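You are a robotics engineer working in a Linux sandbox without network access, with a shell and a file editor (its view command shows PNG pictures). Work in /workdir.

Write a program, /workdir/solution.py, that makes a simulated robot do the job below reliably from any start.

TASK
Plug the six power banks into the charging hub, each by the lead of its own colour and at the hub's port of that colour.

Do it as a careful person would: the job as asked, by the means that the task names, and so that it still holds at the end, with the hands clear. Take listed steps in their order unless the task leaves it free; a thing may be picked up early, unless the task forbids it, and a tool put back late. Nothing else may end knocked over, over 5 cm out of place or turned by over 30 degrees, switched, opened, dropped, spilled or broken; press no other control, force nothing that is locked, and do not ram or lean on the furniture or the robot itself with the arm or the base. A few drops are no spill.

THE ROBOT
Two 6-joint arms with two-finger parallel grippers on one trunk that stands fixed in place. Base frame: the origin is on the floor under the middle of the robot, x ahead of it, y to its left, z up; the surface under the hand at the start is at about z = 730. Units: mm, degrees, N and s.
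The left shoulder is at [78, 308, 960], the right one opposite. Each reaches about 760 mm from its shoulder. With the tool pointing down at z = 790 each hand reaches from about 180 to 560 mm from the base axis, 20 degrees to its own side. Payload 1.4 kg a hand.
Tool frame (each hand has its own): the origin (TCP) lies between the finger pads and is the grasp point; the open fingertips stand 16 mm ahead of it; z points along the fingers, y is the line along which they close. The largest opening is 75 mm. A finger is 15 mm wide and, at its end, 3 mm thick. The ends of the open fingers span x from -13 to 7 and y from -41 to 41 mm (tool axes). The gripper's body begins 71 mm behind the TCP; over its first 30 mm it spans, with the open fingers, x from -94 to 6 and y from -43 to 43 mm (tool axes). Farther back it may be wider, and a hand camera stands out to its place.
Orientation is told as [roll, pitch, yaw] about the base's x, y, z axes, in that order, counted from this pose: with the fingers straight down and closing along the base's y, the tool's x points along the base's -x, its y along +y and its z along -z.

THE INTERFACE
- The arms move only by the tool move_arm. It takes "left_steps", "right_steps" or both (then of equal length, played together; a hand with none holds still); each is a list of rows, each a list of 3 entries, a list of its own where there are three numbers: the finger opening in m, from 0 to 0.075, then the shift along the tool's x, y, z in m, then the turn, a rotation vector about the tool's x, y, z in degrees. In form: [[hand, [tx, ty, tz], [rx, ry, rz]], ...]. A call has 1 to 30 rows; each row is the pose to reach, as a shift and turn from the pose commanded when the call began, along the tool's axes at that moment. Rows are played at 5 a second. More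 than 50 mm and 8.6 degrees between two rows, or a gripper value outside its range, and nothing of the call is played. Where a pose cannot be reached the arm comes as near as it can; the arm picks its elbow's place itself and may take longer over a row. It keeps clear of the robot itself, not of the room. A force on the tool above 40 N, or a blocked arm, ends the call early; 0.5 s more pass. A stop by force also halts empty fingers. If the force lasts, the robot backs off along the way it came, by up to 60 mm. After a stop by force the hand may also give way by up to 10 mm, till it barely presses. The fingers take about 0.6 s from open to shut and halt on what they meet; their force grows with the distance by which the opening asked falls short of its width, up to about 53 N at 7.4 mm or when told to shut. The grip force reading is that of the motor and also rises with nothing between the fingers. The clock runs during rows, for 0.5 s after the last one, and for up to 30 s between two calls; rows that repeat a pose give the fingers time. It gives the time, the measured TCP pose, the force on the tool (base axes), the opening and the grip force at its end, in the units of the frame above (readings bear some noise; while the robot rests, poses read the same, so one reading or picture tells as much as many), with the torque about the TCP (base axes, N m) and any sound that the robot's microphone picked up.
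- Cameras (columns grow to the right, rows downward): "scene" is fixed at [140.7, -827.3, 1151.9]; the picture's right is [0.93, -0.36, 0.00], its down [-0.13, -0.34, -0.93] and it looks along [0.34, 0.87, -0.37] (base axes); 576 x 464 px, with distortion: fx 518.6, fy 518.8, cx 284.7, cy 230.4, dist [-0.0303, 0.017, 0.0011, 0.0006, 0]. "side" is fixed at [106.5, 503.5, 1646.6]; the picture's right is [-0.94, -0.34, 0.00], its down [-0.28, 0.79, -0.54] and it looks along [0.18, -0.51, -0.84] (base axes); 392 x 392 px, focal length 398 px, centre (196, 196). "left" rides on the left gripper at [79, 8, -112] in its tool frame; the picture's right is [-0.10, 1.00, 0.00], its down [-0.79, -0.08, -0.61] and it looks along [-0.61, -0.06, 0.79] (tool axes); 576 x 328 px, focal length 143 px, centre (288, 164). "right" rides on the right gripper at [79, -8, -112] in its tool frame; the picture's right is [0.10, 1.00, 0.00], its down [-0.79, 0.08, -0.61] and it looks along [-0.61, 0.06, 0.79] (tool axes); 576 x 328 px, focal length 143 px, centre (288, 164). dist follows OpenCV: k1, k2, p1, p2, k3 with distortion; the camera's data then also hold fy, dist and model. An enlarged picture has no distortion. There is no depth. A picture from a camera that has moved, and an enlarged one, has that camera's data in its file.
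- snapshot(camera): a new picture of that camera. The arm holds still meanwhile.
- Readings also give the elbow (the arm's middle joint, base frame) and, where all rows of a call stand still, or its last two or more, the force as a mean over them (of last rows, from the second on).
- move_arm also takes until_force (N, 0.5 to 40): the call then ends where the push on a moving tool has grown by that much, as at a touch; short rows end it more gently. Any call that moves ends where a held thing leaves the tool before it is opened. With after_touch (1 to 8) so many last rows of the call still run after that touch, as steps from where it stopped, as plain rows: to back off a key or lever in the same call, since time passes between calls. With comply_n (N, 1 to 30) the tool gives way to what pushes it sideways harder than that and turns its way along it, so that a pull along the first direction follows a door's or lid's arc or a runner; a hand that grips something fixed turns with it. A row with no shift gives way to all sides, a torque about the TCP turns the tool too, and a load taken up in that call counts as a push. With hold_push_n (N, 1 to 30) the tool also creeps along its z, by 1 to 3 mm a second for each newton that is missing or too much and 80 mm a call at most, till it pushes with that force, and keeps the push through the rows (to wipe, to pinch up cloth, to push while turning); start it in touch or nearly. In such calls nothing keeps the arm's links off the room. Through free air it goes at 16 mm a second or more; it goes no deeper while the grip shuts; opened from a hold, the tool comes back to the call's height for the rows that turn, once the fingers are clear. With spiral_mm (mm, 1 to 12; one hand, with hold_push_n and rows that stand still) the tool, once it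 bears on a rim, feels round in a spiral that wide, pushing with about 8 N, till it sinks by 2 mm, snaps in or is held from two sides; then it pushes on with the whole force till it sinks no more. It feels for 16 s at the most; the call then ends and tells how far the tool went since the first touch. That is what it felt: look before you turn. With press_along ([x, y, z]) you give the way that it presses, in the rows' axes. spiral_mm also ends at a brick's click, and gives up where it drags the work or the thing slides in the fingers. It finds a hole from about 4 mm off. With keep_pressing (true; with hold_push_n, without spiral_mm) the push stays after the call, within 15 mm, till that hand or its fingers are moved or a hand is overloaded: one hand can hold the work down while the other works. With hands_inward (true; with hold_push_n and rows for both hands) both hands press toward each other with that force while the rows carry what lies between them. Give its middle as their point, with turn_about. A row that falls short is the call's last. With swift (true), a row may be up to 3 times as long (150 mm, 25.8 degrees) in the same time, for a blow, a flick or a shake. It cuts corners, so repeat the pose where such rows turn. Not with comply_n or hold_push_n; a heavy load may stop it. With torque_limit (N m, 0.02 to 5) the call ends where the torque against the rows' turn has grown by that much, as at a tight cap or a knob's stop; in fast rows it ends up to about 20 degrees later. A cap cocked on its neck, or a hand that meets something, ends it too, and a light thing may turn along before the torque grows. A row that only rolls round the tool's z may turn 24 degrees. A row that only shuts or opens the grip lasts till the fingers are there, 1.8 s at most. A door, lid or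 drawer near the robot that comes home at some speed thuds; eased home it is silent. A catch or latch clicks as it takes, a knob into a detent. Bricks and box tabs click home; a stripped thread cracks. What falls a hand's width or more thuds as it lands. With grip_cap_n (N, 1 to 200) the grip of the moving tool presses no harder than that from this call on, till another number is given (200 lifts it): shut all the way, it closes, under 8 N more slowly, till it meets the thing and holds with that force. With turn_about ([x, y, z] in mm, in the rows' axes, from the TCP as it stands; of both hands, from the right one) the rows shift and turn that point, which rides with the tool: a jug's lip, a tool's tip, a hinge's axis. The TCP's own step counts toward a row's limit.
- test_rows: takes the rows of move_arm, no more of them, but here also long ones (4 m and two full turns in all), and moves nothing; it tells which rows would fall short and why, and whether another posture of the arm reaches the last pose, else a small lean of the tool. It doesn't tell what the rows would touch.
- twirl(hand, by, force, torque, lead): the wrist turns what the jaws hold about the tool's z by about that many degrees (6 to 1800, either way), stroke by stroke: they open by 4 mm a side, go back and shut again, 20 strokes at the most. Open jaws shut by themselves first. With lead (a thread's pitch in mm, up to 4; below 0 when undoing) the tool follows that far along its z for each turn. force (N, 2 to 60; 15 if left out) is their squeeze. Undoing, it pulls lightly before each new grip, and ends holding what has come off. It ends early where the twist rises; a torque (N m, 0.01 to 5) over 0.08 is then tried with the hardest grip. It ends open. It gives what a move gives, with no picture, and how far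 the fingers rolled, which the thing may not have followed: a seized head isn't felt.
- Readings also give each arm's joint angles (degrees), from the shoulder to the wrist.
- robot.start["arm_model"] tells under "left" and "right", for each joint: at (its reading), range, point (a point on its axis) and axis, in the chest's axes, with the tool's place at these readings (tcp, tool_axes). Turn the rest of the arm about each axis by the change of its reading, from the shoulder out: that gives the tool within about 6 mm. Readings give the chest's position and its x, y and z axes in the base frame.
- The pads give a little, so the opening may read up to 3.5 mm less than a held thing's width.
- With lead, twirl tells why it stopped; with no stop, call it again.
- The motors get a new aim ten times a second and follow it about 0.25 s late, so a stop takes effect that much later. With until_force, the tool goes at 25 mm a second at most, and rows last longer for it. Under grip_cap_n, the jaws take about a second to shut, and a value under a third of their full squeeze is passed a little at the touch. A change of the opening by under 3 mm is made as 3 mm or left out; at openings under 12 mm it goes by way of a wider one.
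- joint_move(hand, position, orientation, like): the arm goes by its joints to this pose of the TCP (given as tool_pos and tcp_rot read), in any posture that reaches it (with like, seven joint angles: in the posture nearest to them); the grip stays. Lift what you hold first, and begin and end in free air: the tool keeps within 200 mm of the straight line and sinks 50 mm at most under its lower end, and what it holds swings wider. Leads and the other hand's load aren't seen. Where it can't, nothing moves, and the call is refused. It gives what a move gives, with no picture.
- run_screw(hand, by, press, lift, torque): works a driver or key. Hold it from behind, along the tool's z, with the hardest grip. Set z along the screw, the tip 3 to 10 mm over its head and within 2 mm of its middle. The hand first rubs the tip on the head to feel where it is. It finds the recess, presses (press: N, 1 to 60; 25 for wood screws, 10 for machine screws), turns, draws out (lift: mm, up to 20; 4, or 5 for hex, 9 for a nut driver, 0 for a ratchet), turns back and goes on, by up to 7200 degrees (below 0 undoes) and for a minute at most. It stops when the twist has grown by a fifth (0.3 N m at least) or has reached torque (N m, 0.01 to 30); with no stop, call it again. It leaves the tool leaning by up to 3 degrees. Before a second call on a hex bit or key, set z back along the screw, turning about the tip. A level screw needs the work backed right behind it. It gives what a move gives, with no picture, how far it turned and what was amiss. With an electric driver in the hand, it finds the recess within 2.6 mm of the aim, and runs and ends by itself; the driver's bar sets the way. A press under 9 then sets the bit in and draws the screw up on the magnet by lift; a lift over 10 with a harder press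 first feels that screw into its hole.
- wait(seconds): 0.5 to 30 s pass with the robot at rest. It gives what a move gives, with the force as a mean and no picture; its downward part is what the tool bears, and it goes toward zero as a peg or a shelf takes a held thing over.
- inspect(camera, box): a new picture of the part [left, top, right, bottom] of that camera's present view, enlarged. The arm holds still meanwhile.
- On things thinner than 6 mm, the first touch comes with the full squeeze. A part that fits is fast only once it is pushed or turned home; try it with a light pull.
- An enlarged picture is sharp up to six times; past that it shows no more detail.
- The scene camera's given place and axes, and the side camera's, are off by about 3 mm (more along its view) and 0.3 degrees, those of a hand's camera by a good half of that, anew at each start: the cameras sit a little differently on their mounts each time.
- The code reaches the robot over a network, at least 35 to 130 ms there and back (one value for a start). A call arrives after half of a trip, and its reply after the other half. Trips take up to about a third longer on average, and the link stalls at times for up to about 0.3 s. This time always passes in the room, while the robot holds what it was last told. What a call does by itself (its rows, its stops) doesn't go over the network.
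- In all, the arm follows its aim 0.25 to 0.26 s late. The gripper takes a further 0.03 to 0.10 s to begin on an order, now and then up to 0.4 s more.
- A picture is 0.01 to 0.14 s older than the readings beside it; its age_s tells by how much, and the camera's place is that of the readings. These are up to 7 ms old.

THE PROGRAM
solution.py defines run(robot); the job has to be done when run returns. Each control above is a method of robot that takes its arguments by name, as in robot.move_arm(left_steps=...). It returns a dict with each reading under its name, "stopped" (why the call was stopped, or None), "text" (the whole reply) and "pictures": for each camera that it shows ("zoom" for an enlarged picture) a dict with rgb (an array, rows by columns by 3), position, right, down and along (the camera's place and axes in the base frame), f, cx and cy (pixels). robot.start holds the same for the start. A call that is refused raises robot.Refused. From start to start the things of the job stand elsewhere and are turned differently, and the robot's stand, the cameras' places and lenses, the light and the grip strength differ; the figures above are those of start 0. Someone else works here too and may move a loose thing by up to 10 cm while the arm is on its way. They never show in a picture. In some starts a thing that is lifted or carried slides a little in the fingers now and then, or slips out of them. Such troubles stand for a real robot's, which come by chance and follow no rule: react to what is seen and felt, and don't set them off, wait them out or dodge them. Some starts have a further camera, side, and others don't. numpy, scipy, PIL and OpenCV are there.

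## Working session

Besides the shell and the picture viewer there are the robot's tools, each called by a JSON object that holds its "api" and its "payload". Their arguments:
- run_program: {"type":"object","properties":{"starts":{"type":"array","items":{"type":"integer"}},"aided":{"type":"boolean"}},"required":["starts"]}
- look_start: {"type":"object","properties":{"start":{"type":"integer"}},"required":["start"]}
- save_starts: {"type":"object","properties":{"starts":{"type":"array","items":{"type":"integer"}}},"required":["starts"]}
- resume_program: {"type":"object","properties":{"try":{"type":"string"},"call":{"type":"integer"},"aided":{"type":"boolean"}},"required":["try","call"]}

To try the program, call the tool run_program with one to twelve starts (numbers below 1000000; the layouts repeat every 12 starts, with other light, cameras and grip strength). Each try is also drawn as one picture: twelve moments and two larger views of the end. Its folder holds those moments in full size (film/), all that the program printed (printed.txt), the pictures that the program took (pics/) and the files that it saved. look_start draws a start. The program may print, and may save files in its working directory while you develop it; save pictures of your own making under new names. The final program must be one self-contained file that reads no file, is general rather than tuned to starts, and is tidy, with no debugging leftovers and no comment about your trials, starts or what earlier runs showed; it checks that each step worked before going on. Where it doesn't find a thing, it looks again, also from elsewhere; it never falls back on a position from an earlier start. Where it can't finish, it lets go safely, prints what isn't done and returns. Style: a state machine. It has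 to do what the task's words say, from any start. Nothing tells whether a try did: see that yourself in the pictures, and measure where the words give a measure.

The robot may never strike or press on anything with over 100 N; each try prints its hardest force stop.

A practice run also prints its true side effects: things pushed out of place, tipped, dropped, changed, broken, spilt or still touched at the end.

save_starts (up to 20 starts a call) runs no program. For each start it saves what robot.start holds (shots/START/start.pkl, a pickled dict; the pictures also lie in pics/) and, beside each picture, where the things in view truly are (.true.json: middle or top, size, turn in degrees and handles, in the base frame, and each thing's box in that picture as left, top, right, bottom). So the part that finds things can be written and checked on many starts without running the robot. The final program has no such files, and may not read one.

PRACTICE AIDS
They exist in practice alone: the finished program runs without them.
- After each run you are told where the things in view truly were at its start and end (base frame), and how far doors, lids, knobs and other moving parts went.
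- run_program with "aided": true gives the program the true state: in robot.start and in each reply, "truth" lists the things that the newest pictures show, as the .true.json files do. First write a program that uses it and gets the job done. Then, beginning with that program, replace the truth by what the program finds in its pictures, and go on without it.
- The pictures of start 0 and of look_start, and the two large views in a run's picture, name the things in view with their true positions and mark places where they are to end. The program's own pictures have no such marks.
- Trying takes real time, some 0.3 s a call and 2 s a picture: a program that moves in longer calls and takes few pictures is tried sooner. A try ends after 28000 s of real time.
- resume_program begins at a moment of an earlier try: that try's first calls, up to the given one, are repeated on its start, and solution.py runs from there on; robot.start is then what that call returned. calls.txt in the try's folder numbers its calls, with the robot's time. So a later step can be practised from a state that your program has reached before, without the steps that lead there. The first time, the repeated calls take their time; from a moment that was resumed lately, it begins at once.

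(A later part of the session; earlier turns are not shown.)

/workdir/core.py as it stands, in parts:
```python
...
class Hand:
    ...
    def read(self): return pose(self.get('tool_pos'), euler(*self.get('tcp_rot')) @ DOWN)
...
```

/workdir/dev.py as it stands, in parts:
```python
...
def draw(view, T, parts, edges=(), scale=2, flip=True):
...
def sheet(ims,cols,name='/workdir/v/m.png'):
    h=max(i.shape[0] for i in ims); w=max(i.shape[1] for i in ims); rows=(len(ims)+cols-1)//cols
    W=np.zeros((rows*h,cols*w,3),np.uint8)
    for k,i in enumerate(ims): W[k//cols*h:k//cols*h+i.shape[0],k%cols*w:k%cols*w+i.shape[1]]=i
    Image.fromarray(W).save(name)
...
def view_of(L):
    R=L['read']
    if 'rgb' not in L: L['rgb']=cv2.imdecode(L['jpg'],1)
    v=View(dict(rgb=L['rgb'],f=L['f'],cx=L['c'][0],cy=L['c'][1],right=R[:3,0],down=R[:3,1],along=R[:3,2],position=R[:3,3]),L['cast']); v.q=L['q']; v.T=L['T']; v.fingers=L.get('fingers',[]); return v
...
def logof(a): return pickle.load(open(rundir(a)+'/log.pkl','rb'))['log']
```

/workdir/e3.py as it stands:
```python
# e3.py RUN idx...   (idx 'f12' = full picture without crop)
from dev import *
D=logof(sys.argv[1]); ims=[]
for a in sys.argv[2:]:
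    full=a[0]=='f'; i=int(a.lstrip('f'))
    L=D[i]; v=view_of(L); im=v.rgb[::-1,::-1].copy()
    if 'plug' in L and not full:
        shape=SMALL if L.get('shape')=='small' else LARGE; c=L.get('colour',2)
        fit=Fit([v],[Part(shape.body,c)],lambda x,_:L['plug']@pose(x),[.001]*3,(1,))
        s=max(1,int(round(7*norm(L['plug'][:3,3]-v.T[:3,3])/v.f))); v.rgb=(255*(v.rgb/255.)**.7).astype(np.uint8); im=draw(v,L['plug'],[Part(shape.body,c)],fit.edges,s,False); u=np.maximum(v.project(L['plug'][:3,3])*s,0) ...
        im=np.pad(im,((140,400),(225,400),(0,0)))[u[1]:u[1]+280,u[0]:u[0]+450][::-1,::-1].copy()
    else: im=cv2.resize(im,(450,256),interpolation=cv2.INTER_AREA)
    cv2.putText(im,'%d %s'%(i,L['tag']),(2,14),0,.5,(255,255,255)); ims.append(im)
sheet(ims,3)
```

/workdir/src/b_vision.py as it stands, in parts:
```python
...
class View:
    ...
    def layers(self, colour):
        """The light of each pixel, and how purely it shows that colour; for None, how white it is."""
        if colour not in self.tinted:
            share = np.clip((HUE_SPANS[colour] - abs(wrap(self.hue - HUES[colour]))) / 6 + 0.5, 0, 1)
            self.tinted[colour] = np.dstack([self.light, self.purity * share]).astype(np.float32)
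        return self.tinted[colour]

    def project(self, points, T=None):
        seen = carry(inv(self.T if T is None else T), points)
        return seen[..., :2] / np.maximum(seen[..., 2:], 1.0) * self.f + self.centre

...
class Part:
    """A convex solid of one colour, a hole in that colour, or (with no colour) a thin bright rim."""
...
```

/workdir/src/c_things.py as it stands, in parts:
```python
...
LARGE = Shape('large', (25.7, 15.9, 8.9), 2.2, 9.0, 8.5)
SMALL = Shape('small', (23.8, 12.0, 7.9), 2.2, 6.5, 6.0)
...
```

```bash
cd /workdir && tail -qn1 runs/020*/out.txt && cat > e8.py <<'E'
# pushes: error before, outcome
import sys,glob,re
for d in sorted(glob.glob('/workdir/runs/%s*'%sys.argv[1])):
    L=open(d+'/out.txt').read().split('\n'); print(d[-10:]); name=''; n=0; held=''; arm=''
    for i,l in enumerate(L):
        if l.startswith('> study'): name=''.join(w[0] for w in l.split()[2:4]); 
        if l.startswith('  grasp'): arm=l.split()[1][0]
        if l.startswith('> offer'): n=0; call=l.split()[2]
        if l.startswith('  held') and 'first' not in l: held=l.split()[1]+' c'+l.split('corner')[1].split('#')[0].strip()
        if l.startswith('  tip'): n+=1
        if l.startswith('  go'):
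            out=[]
            for m in L[i+1:i+16]:
                if m.startswith(('>','  go','TROUBLE')) or (m.startswith('  held')): break
                if m.startswith('  tip'): out.append(m[6:])
                if m.startswith('   !'): out.append('SNAP' if m.endswith('snap') and ' None ' in m else 'STOP '+m[m.find('row'):][:7]+('blocked' if 'blocked' in m else 'force')+(' snap' if m.endswith('snap') else ''))
            print(' ',call,name,arm,held,'n%d'%n,l[5:],'->',' '.join(out)); n=0
E
python e8.py 020
```

```text
real 2012s cpu 123s calls 901 sim 1233
real 2126s cpu 95s calls 901 sim 1143
real 1912s cpu 110s calls 901 sim 1120
real 2139s cpu 111s calls 901 sim 1246
020_start0
  @60 bl r 0.73 c[6.3 1.5 -0.6] n4 [0.7 0.1 0.8] -> SNAP [8.3 0.1 0.5] #32
  @90 bs r 0.52 c[3.8 1.2 -0.0] n2 [0.4 -0.1 -0.7] -> STOP row 11 blocked
  @138 bs r 0.49 c[6.9 1.2 -1.7] n5 [0.3 -0.4 0.6] -> STOP row 11 blocked snap
  @400 yl r 0.50 c[7.0 1.3 -0.4] n2 [0.4 0.7 0.7] -> STOP row 12 blocked snap
  @455 pl r 0.52 c[2.7 1.3 2.3] n6 [0.4 0.2 0.9] -> SNAP [8.7 0.6 0.8] #198
  @570 ps r 0.50 c[12.3 2.2 -3.6] n3 [0.2 0.2 -0.3] -> [0.1 -0.0 -0.4] #244
  @570 ps r 0.57 c[12.3 1.7 -2.4] n5 [0.5 -0.7 0.3] -> [0.5 -0.9 -0.0] #250
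  @625 gl r 0.60 c[3.7 1.6 1.9] n3 [0.7 0.2 0.6] -> SNAP [9.3 0.2 0.3] #270
  @672 gs l 0.61 c[7.5 2.1 -0.2] n5 [-0.1 0.2 0.2] -> SNAP [7.2 -0.8 3.9] #289
  @732 ys r 0.53 c[5.0 1.2 -0.8] n4 [0.1 0.4 0.6] -> SNAP [7.0 0.2 2.8] #315
  @792 ol r 0.68 c[2.2 1.6 1.0] n5 [0.6 0.3 0.4] -> SNAP [8.5 0.9 2.3] #342
  @827 os r 0.53 c[7.9 1.2 -0.1] n4 [-0.0 -0.3 0.8] -> SNAP [7.8 0.7 3.5] #355
020_start1
  @40 bl l 0.67 c[8.6 0.2 -1.4] n3 [0.3 0.3 0.7] -> SNAP [8.6 -0.3 0.6] #23
  @87 bs r 0.53 c[2.3 0.2 -1.7] n4 [0.3 0.7 -0.7] -> [0.5 0.2 -0.5] #42
  @87 bs r 0.61 c[5.1 0.1 -3.0] n4 [0.3 -0.4 0.3] -> [0.5 -0.4 0.2] #47
  @87 bs r 0.57 c[5.6 0.7 -3.0] n4 [0.0 -0.2 -0.0] -> SNAP [6.4 0.2 2.4] #52
  @140 yl l 0.65 c[7.6 -0.1 -1.3] n2 [0.2 0.4 0.8] -> SNAP [8.5 0.2 0.9] #66
  @166 ys l 0.53 c[10.5 0.7 -4.3] n3 [-0.1 0.1 0.7] -> STOP row 11 blocked
  @321 rs l 0.54 c[7.1 -0.1 -2.7] n6 [0.2 -0.7 -0.0] -> STOP row 11 blocked
  @360 ps r 0.50 c[5.8 0.7 -2.0] n3 [0.6 0.1 0.1] -> SNAP [8.1 1.2 2.7] #158
  @389 pl r 0.51 c[5.7 0.7 -0.9] n3 [0.9 0.9 0.8] -> SNAP [8.8 0.3 1.0] #170
  @424 ol l 0.48 c[5.0 -0.0 -1.6] n5 [1.1 -0.4 0.8] -> SNAP [8.3 -0.3 0.3] #187
  @546 rs l 0.47 c[12.2 0.2 -2.7] n2 [0.2 -0.6 0.6] -> STOP row 11 blocked snap
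  @692 gl l 0.88 c[8.5 0.4 0.2] n5 [0.4 -0.4 -0.4] -> [0.6 -0.6 -0.4] #292
  @692 gl l 0.85 c[11.8 0.0 0.2] n8 [0.3 -0.6 0.7] -> [0.4 -0.6 0.5] #301
  @692 gl l 0.82 c[11.2 0.1 -0.1] n8 [0.3 -0.3 0.3] -> [0.4 -0.6 -0.9] #310
  @692 gl l 0.88 c[11.7 -0.2 -0.2] n6 [0.2 0.3 -0.4] -> [0.5 0.4 -2.1] #317
  @692 gl l 0.79 c[12.1 -0.2 -0.1] n6 [0.3 0.6 -0.4] -> [0.3 -0.6 -0.9] #324
  @692 gl l 0.82 c[11.2 -0.2 -0.0] n7 [0.1 -0.3 1.0] -> [0.3 0.2 0.1] #332
  @819 rl l 0.79 c[15.2 0.1 0.5] n4 [0.5 0.7 -0.6] -> [0.5 1.1 -1.7] #357
  @819 rl l 0.73 c[16.1 0.4 0.7] n4 [0.3 -0.8 0.0] -> [0.6 -0.3 -0.7] #362
  @819 rl l 0.67 c[17.4 0.5 0.9] n5 [0.3 0.0 -0.5] -> [0.4 -0.1 0.1] #368
  @819 rl l 0.82 c[16.1 0.2 0.7] n5 [0.3 -0.8 0.9] -> [0.4 -1.0 -1.9] #374
  @819 rl l 0.73 c[17.7 0.1 0.8] n3 [0.3 0.4 -0.0] -> [0.4 -0.5 -1.1] #378
  @819 rl l 0.76 c[16.4 0.3 0.6] n5 [0.4 -0.1 -0.8] -> [0.0 0.9 -1.3] #384
020_start2
  @40 ps r 0.49 c[4.2 -0.3 -1.7] n3 [0.1 0.4 -0.0] -> STOP row 11 blocked
  @75 ol r 0.56 c[9.7 -0.5 -0.0] n8 [0.4 1.1 1.1] -> STOP row 11 blocked snap
  @142 pl r 0.60 c[7.4 -0.8 -0.5] n2 [0.2 0.5 0.7] -> SNAP [8.1 0.6 0.7] #65
  @288 bl l 0.74 c[11.0 0.9 -2.9] n2 [0.3 0.3 0.0] -> SNAP [8.9 -0.7 0.6] #125
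  @320 bs r 0.54 c[8.6 -0.5 -3.1] n6 [0.1 0.2 -0.7] -> [0.4 0.3 -1.1] #142
  @320 bs r 0.53 c[5.6 -0.7 -0.8] n5 [-0.0 0.4 0.8] -> SNAP [7.0 1.6 3.3] #148
  @393 rs l 0.57 c[7.2 0.5 -3.7] n2 [0.1 -0.4 0.5] -> SNAP [6.9 -1.8 3.1] #172
  @421 rl l 0.52 c[4.9 0.6 -1.9] n2 [0.3 0.3 0.5] -> SNAP [8.7 -0.2 0.6] #184
  @562 ps r 0.58 c[11.8 -0.3 -2.3] n7 [0.4 0.5 0.1] -> STOP row 12 blocked
  @661 os r 0.46 c[12.2 -1.0 -1.6] n8 [0.2 0.8 0.1] -> STOP row 10 blocked snap
  @727 gl l 0.88 c[12.1 1.0 2.3] n6 [0.3 -0.0 -0.9] -> [0.5 -0.4 -1.1] #319
  @727 gl l 0.88 c[16.0 0.3 2.7] n7 [0.4 -0.4 0.6] -> [0.3 -0.9 -0.7] #327
  @727 gl l 0.85 c[16.0 0.4 2.8] n5 [0.3 0.2 0.1] -> [0.1 0.3 0.3] #333
  @727 gl l 0.82 c[16.1 0.6 2.9] n5 [0.3 0.1 0.6] -> [0.4 -0.4 -2.1] #339
  @727 gl l 0.79 c[16.0 0.6 2.4] n3 [0.3 0.7 -0.8] -> [0.5 -0.2 -1.7] #343
  @727 gl l 0.79 c[16.0 0.6 2.6] n5 [0.2 -0.2 -0.8] -> [0.2 1.1 -0.7] #349
020_start3
  @37 bl l 0.53 c[5.4 -1.5 -2.1] n2 [0.3 0.5 0.6] -> SNAP [8.2 -0.0 0.8] #21
  @80 bs r 0.41 c[6.6 -1.3 -0.9] n6 [0.2 0.1 -0.2] -> [0.3 0.3 -0.2] #40
  @80 bs r 0.53 c[4.0 -1.5 1.4] n3 [0.3 0.4 -0.3] -> STOP row 11 blocked
  @236 bs r 0.43 c[12.5 -0.6 1.2] n4 [0.2 -0.2 0.8] -> [-0.0 0.1 0.8] #96
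  @278 rs l 0.52 c[7.2 -1.0 -4.9] n3 [0.5 0.2 0.4] -> STOP row 11 blocked
  @314 yl l 0.56 c[8.5 -1.4 -2.5] n4 [0.5 0.3 0.6] -> SNAP [9.0 -1.0 0.5] #130
  @439 gl l 0.52 c[10.7 -1.5 0.4] n5 [0.2 -0.4 0.2] -> [0.3 -0.7 -0.1] #177
  @439 gl l 0.52 c[12.1 -1.5 0.4] n4 [0.5 -0.8 -0.9] -> [0.3 -1.0 -1.5] #182
  @439 gl l 0.48 c[12.6 -1.7 0.1] n7 [0.3 -1.0 0.7] -> [0.3 -1.2 1.5] #190
  @439 gl l 0.58 c[12.9 -1.5 0.2] n6 [0.4 -0.5 0.8] -> [0.3 -0.8 -0.7] #197
  @439 gl l 0.48 c[12.6 -1.7 -0.0] n7 [0.3 0.3 0.6] -> [0.1 -0.8 -0.1] #205
  @439 gl l 0.55 c[13.6 -1.7 0.3] n5 [0.2 0.7 -0.6] -> [0.2 1.3 -0.9] #211
  @567 rs l 0.46 c[2.8 -1.1 0.0] n3 [0.3 0.0 0.9] -> SNAP [7.8 -0.1 5.2] #240
  @611 rl l 0.55 c[0.8 -1.3 -2.9] n2 [0.4 0.7 -0.0] -> SNAP [9.3 0.3 0.5] #255
  @669 pl l 0.51 c[17.5 -0.3 1.4] n4 [0.2 0.7 -0.6] -> [0.3 0.5 -0.6] #280
  @669 pl l 0.53 c[14.4 -0.1 0.7] n4 [0.5 0.1 0.4] -> [0.4 0.2 0.6] #285
  @669 pl l 0.57 c[15.3 -0.3 0.9] n4 [0.1 -0.3 0.0] -> [0.5 -0.3 0.9] #290
  @669 pl l 0.57 c[17.0 -0.1 1.0] n5 [0.2 0.8 0.6] -> [0.5 0.8 -1.1] #296
  @669 pl l 0.60 c[17.6 -0.2 1.3] n4 [0.1 0.2 -0.8] -> [0.3 -1.0 -1.1] #301
  @669 pl l 0.63 c[16.2 -0.2 1.2] n5 [0.3 0.6 -0.7] -> [0.5 1.7 -1.1] #307
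  @779 ol r 0.60 c[8.3 -1.1 0.3] n7 [0.4 0.7 0.8] -> SNAP [8.5 0.1 1.0] #337
  @836 os r 0.58 c[0.5 -2.2 -0.6] n2 [0.5 -0.0 0.5] -> SNAP [7.9 0.8 4.8] #354
```

```bash
cd /workdir && for x in "1 692" "1 819" "2 727" "3 669"; do set -- $x; grep -B14 -A1 "offer  @$2" runs/020_start$1/out.txt | grep -v "err\|^>" | tail -8 | cut -c1-150; echo; done
```

```text
  study [-51.4 98.4 4.6] [-0.6 0.3 32.0] 1.31 #280
  grasp left firm play 14 sweep 0 cost 0.0 first 0.0 snag 0 
  hover 0.92 [-0.0 0.7 1.1] 5.7 [0.2 8.5 29.6] #282
  down 0.53 [1.0 0.8 -0.3] corner [0.0 0.7 0.0] #283
  gap 14.7 [0.6 0.9 0.1]
  held first 0.44
  held 0.52 [-0.3 -0.5 -3.6] [0.2 22.3 1.8] gap 14.7 corner [8.2 0.6 -0.3] #284
  held 0.88 [-0.3 0.2 -0.5] [0.2 0.1 -1.0] gap 14.7 corner [8.5 0.4 0.2] #286

  study [-45.8 5.4 4.4] [-0.2 0.1 -44.4] 1.22 #346
  grasp left firm play 14 sweep 0 cost 0.0 first 0.0 snag 0 
  hover 0.43 [2.5 -3.2 -0.7] 3.7 [-1.9 9.3 -43.3] #348
  down 0.50 [2.2 -2.3 -0.6] corner [-1.6 2.0 -0.2] #349
  gap 15.0 [-2.2 -0.9 -0.3]
  held first 0.36
  held 0.82 [-9.5 0.3 -1.2] [-0.8 18.9 -0.5] gap 15.0 corner [14.7 -0.2 0.6] #350
  held 0.79 [-0.4 -0.3 0.1] [0.2 0.3 -0.1] gap 15.0 corner [15.2 0.1 0.5] #352

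  study [-47.8 107.7 4.5] [-0.4 0.3 49.5] 1.16 #306
  grasp left firm play 14 sweep 0 cost 0.0 first 0.0 snag 0 
  hover 0.76 [1.0 5.4 -1.4] 3.2 [0.3 15.1 41.0] #308
  down 0.39 [4.8 -1.6 -0.1] corner [-1.5 2.5 3.0] #309
  gap 14.8 [-1.4 1.9 2.7]
  held first 0.33
  held 0.70 [-7.8 -1.1 -0.6] [0.9 15.0 1.7] gap 14.8 corner [12.4 1.1 2.1] #310
  held 0.88 [0.3 0.0 -0.3] [0.3 0.9 -0.7] gap 14.8 corner [12.1 1.0 2.3] #312

  grasp left firm play 9 sweep 5 cost 0.8 first 0.8 snag 0 
  hover 0.61 [-0.3 -1.4 -0.3] 3.7 [-0.7 2.0 -65.2] #269
  down 0.60 [0.7 -0.5 0.3] corner [5.6 -0.1 -0.7] #270
  down 0.64 [0.4 0.5 0.2] corner [5.8 -0.2 -0.6] #271
  down 0.64 [0.0 1.5 0.2] corner [6.9 -0.1 -0.7] #272
  gap 14.7 [6.1 -2.8 -1.1]
  held 0.60 [-1.6 1.4 0.9] [0.0 0.8 -0.4] gap 14.7 corner [12.9 -1.4 -2.0] #273
  held first 0.21
```

```bash
cd /workdir && python e3.py 020_start1 f279 282 283 284 286 292 293 f294 348 349 350 357 && echo ok
```

```text
ok
```

View /workdir/v/m.png

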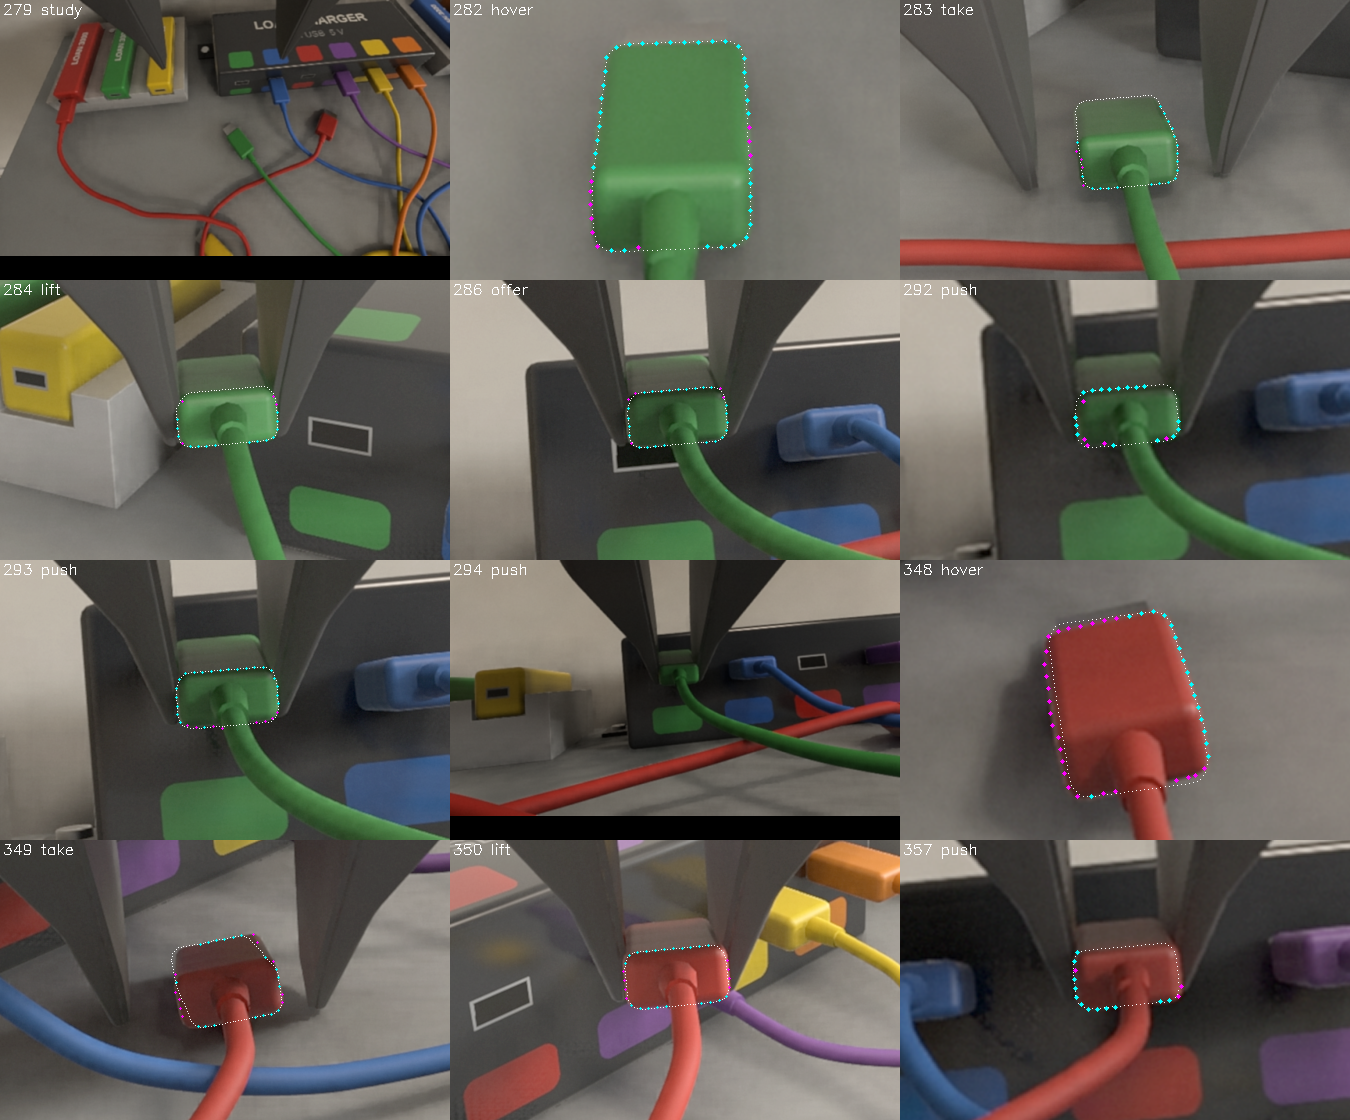

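```bash
cd /workdir
cat > e9.py <<'E'
from dev import *
S=[]
for n in range(4):
    D=logof('020_start%d'%n)
    for i,L in enumerate(D):
        if L['tag']=='lift' and 'plug' in L: S.append((n,i,L))
print(len(S)); ims=[]; pur=[]
for n,i,L in S[::2][:32]:
    v=view_of(L); u=v.project(L['plug'][:3,3]).astype(int); c=L['colour']
    crop=lambda im:im[max(u[1]-65,0):u[1]+85,u[0]-75:u[0]+75][::-1,::-1]
    p=v.layers(c)[...,3]; g=np.repeat((np.clip(p/0.4,0,1)*255).astype(np.uint8)[...,None],3,2)
    im=np.hstack([crop((255*(v.rgb/255.)**.7).astype(np.uint8)),crop(g)]).copy(); cv2.putText(im,'%d:%d'%(n,i),(2,12),0,.4,(255,255,255)); ims.append(im)
sheet(ims,4)
E
python e9.py
```

```text
58
```

View /workdir/v/m.png

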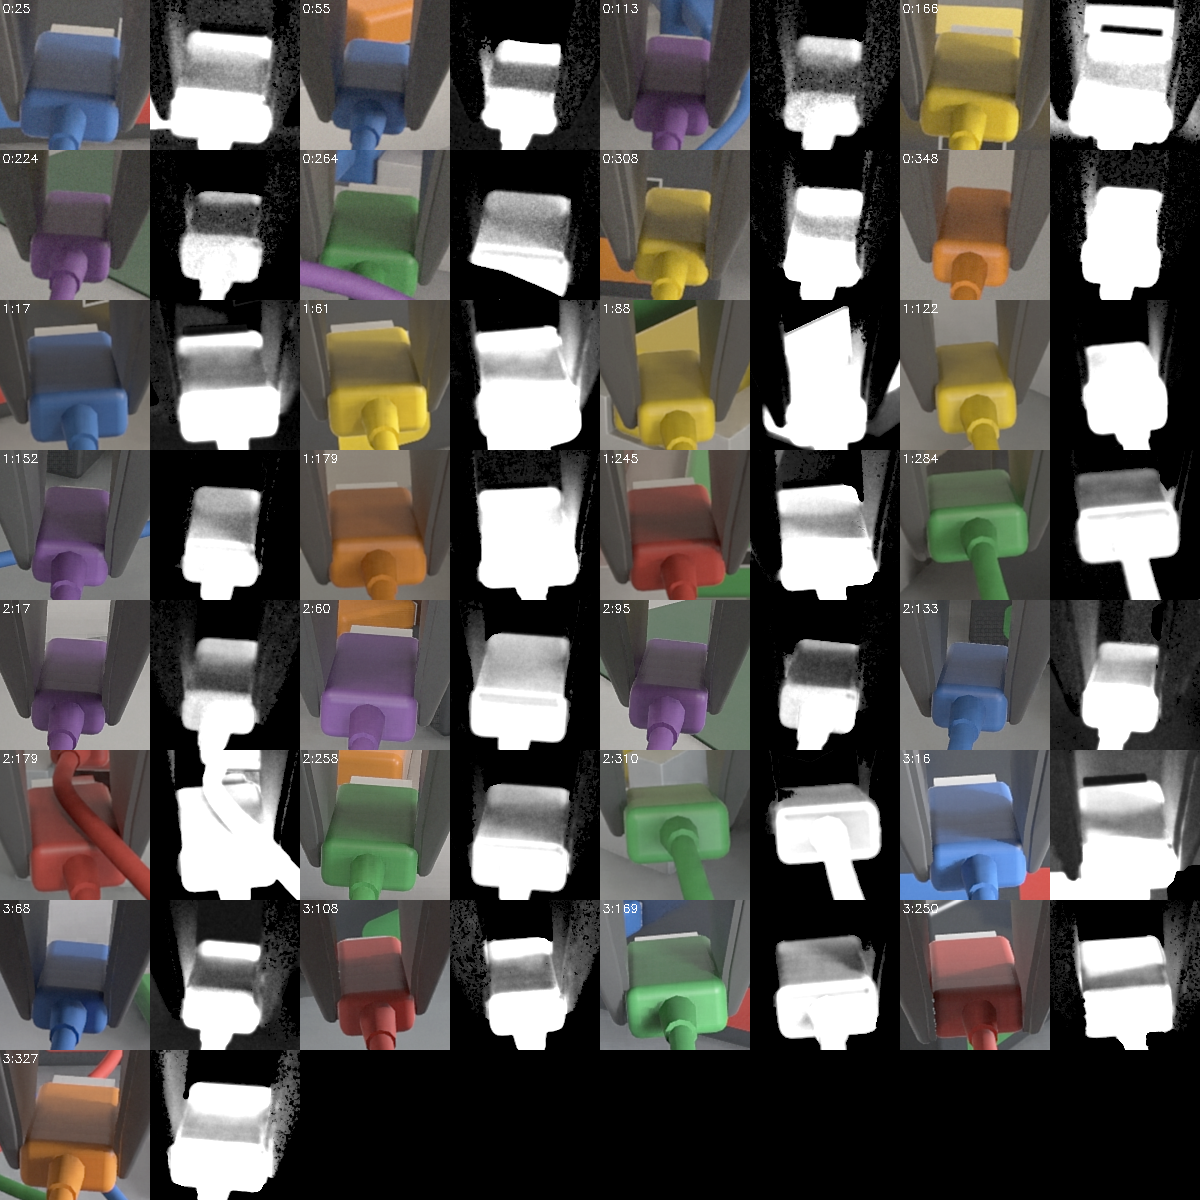

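```bash
cd /workdir && grep -A14 "offer  @90 " runs/020_start0/out.txt | cut -c1-140 | head -12; grep -A12 "offer  @40 " runs/020_start2/out.txt | cut -c1-140 | head -10; cat > e10.py <<'E'
from dev import *
ims=[]
for a in sys.argv[1:]:
    r,i=a.split(':'); L=logof(r)[int(i)]; v=view_of(L); shape=SMALL if L.get('shape')=='small' else LARGE
    s=max(1,int(round(6*norm(L['plug'][:3,3]-v.T[:3,3])/v.f))); v.rgb=(255*(v.rgb/255.)**.7).astype(np.uint8); im=draw(v,L['plug'],[Part(shape.body,2)],(),s,False); u=np.maximum(v.project(L['plug'][:3,3])*s,0).astype(int)
    im=np.pad(im,((120,400),(110,400),(0,0)))[u[1]:u[1]+240,u[0]:u[0]+220][::-1,::-1].copy(); cv2.putText(im,a[4:],(2,14),0,.5,(255,255,255)); ims.append(im)
sheet(ims,6)
E
python e10.py 020_start0:{288,289,314,315,354,355} 020_start3:{239,240,353,354} 020_start1:{41,42,51,52,157,158}  020_start2:{171,172}
```

```text
> offer  @90 118s
  held first 0.31
  held 0.52 [1.2 -0.2 0.9] [-0.6 -11.6 -0.1] gap 11.3 corner [3.8 1.2 -0.0] #40
  tip [-3.3 -0.7 1.0] #41
  tip [1.2 -0.1 -1.3] #42
  go [0.4 -0.1 -0.7]
   ! 131.4 stopped in row 11 (right hand): the arm was blocked; the commanded pose is now the measured one None
TROUBLE the right arm was stopped: stopped in row 11 (right hand): the arm was blocked; the commanded pose is now the measured one
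> scan  @101 134s
choose gL(-92,-232,3):0.3/4.6 gS(-87,-275,4):0.0/6.2 bS(-17,-159,-49):3.1/-5.7 rL(-73,157,55):0.0/4.1 rS(-40,122,52):3.0/5.5 pL(-129,-177,-1
> study blue small plug @107 141s
  study [-16.4 -158.9 4.1] [-0.2 -0.1 -47.9] 1.49 #47
> offer  @40 46s
  held first 0.36
  held 0.49 [-0.2 0.3 2.6] [0.4 -12.4 1.5] gap 11.2 corner [4.2 -0.3 -1.7] #19
  tip [-3.9 -2.1 0.8] #20
  tip [0.6 0.5 3.1] #21
  tip [-0.1 0.4 0.1] #22
  go [0.1 0.4 -0.0]
   ! 60.3 stopped in row 11 (right hand): the arm was blocked; the commanded pose is now the measured one None
TROUBLE the right arm was stopped: stopped in row 11 (right hand): the arm was blocked; the commanded pose is now the measured one
> scan  @53 63s
```

View /workdir/v/m.png

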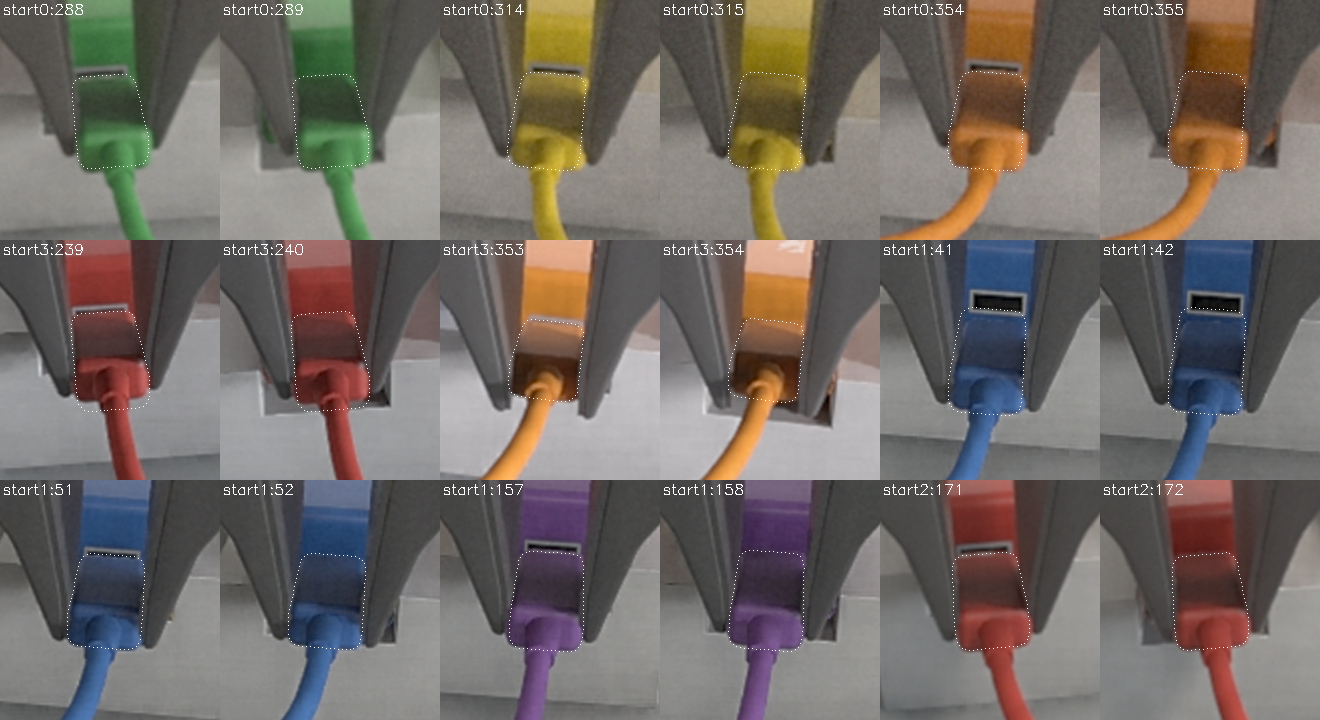

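```bash
cd /workdir
for n in 0 1 2 3; do grep -B3 "TROUBLE it is not where\|TROUBLE the fingers shut" runs/020_start$n/out.txt | grep "lost\|hover\|down\|gap" | cut -c1-90 | sed "s/^/$n/"; done; grep -B9 "TROUBLE it does not come in line" runs/020_start0/out.txt | cut -c1-40 | tr '\n' ' '; grep -h "grasp.*array" runs/020_start?/out.txt | wc -l;  grep -h -A8 "grasp.*array" runs/020_start?/out.txt | grep "gap [0-9.]* \[" | cut -c1-30 | tr '\n' ' '
```

```text
0  down 0.28 [3.5 -2.4 0.2] corner [11.7 1.3 3.4] #203
0  down 0.25 [-1.3 0.3 0.1] corner [9.6 3.1 3.4] #204
0  down 0.22 [-2.1 0.2 0.1] corner [4.7 4.4 3.5] #205
1  down 0.05 [-1.2 -0.1 0.1] corner [0.7 0.2 7.0] #192
1  down 0.00 [0.0 0.0 0.0] corner [0.3 -0.2 7.6] #200
1  down 0.16 [-3.8 -0.2 0.2] corner [0.5 -5.7 9.2] #208
1  down 0.11 [-1.7 3.3 -0.1] corner [3.4 3.2 7.8] #216
2  hover 0.21 [0.9 0.4 0.1] 4.3 [1.0 0.7 17.8] #201
2  gap 1.1 [3.6 -1.4 2.8]
2  lost #357
2  gap 0.0 [-1.7 1.8 0.6]
3  hover 0.06 [-0.1 3.7 0.2] 4.3 [0.0 0.2 -47.9] #50
3  gap 1.1 [3.6 -0.2 0.8]
3  gap 1.1 [-0.3 -0.3 1.2]
3  hover 0.12 [-0.7 0.7 -0.2] 3.8 [0.4 0.3 -17.8] #155
3  down 0.25 [2.7 -0.7 0.1] corner [2.3 -2.0 0.2] #220
3  gap 2.2 [2.2 0.3 -0.8]
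3  lost #225
3  down 0.19 [0.4 -0.8 0.1] corner [12.7 1.9 1.3] #262
3  lost #314
3  gap 1.1 [1.8 -0.3 1.5]
  tip [2.8 -0.1 1.6] #85   tip [1.0 -0.1 2.6] #86   tip [0.7 -0.1 2.7] #87   tip [0.7 -0.1 2.8] #88   tip [0.4 -0.2 2.8] #89   tip [0.4 0.2 2.9] #90   tip [0.5 0.1 2.7] #91   tip [0.5 0.1 2.6] #92   tip [0.7 -0.1 2.4] #93 TROUBLE it does not come in line with it --   tip [0.9 0.9 1.1] #139   tip [0.8 0.5 1.2] #140   tip [0.7 0.3 1.4] #141   tip [0.7 0.3 1.5] #142   tip [0.4 0.2 1.3] #143   tip [0.4 0.3 1.5] #144   tip [0.4 0.4 1.5] #145   tip [0.4 0.2 1.6] #146   tip [0.3 0.1 1.5] #147 TROUBLE it does not come in line with it 18
  gap 1.6 [-0.0 -2.8 -0.3]   gap 1.1 [3.6 -1.4 2.8]   gap 3.2 [2.0 -3.4 2.6]   gap 0.0 [-1.7 1.8 0.6]   gap 1.8 [1.8 -0.6 -1.7]   gap 2.0 [-1.0 0.3 1.2]   gap 2.0 [-0.6 -1.0 1.0]   gap 1.1 [3.6 -0.2 0.8]   gap 2.0 [1.5 -0.8 1.0]   gap 1.1 [-0.3 -0.3 1.2]   gap 2.2 [2.2 0.3 -0.8]   gap 2.0 [0.6 -0.1 -2.0]   gap 1.1 [1.8 -0.3 1.5]   gap 1.5 [0.7 4.3 -0.5] 
```

```bash
cd /workdir && ls && wc -l src/* && cat mk.py
```

```text
ba.pkl
core.py
dev.py
e1.py
e10.py
e2.py
e3.py
e4.py
e5.py
e6.py
e7.py
e8.py
e9.py
fitlib.py
hue.py
last.sh
lib0.py
mk.py
mk.sh
mkres.py
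mont.py
pics
plot.py
pnp.pkl
r1.py
runs
shots
solution.py
src
src_old
start0
t1.py
t2.py
t3.py
t4.py
t5.py
t6.py
t7.py
t8.py
t9.py
v
vis0.py
x1.py
x2.py
z_log.py
   83 src/a_geom.py
  182 src/b_vision.py
   69 src/c_things.py
  129 src/d_arm.py
   65 src/e_survey.py
  103 src/f_plugs.py
   68 src/g_grasp.py
  479 src/h_job.py
 1178 total
# python mk.py [final] [max=N] [res=rundir:call] [X.py]
import sys,glob,pickle,base64
s=''.join(open(f).read() for f in sorted(glob.glob('/workdir/src/[a-y]_*.py')))
if 'final' in sys.argv:
    s=''.join(l for l in s.splitlines(True) if not l.rstrip().endswith('#D'))
else:
    s+=open('/workdir/z_log.py').read()
    for a in sys.argv[1:]:
        if a.startswith('max='): s+='MAXCALLS=%s\n'%a[4:]
        elif a.startswith('res='):
            d,c=a[4:].split(':'); C=pickle.load(open(glob.glob('/workdir/runs/%s*/check.pkl'%d)[0],'rb'))
            s+='RESUME=(%s,"%s")\n'%(c,base64.b64encode(C[int(c)]).decode())
        else: s+=open(a).read()
compile(s,'solution.py','exec'); open('/workdir/solution.py','w').write(s)
```

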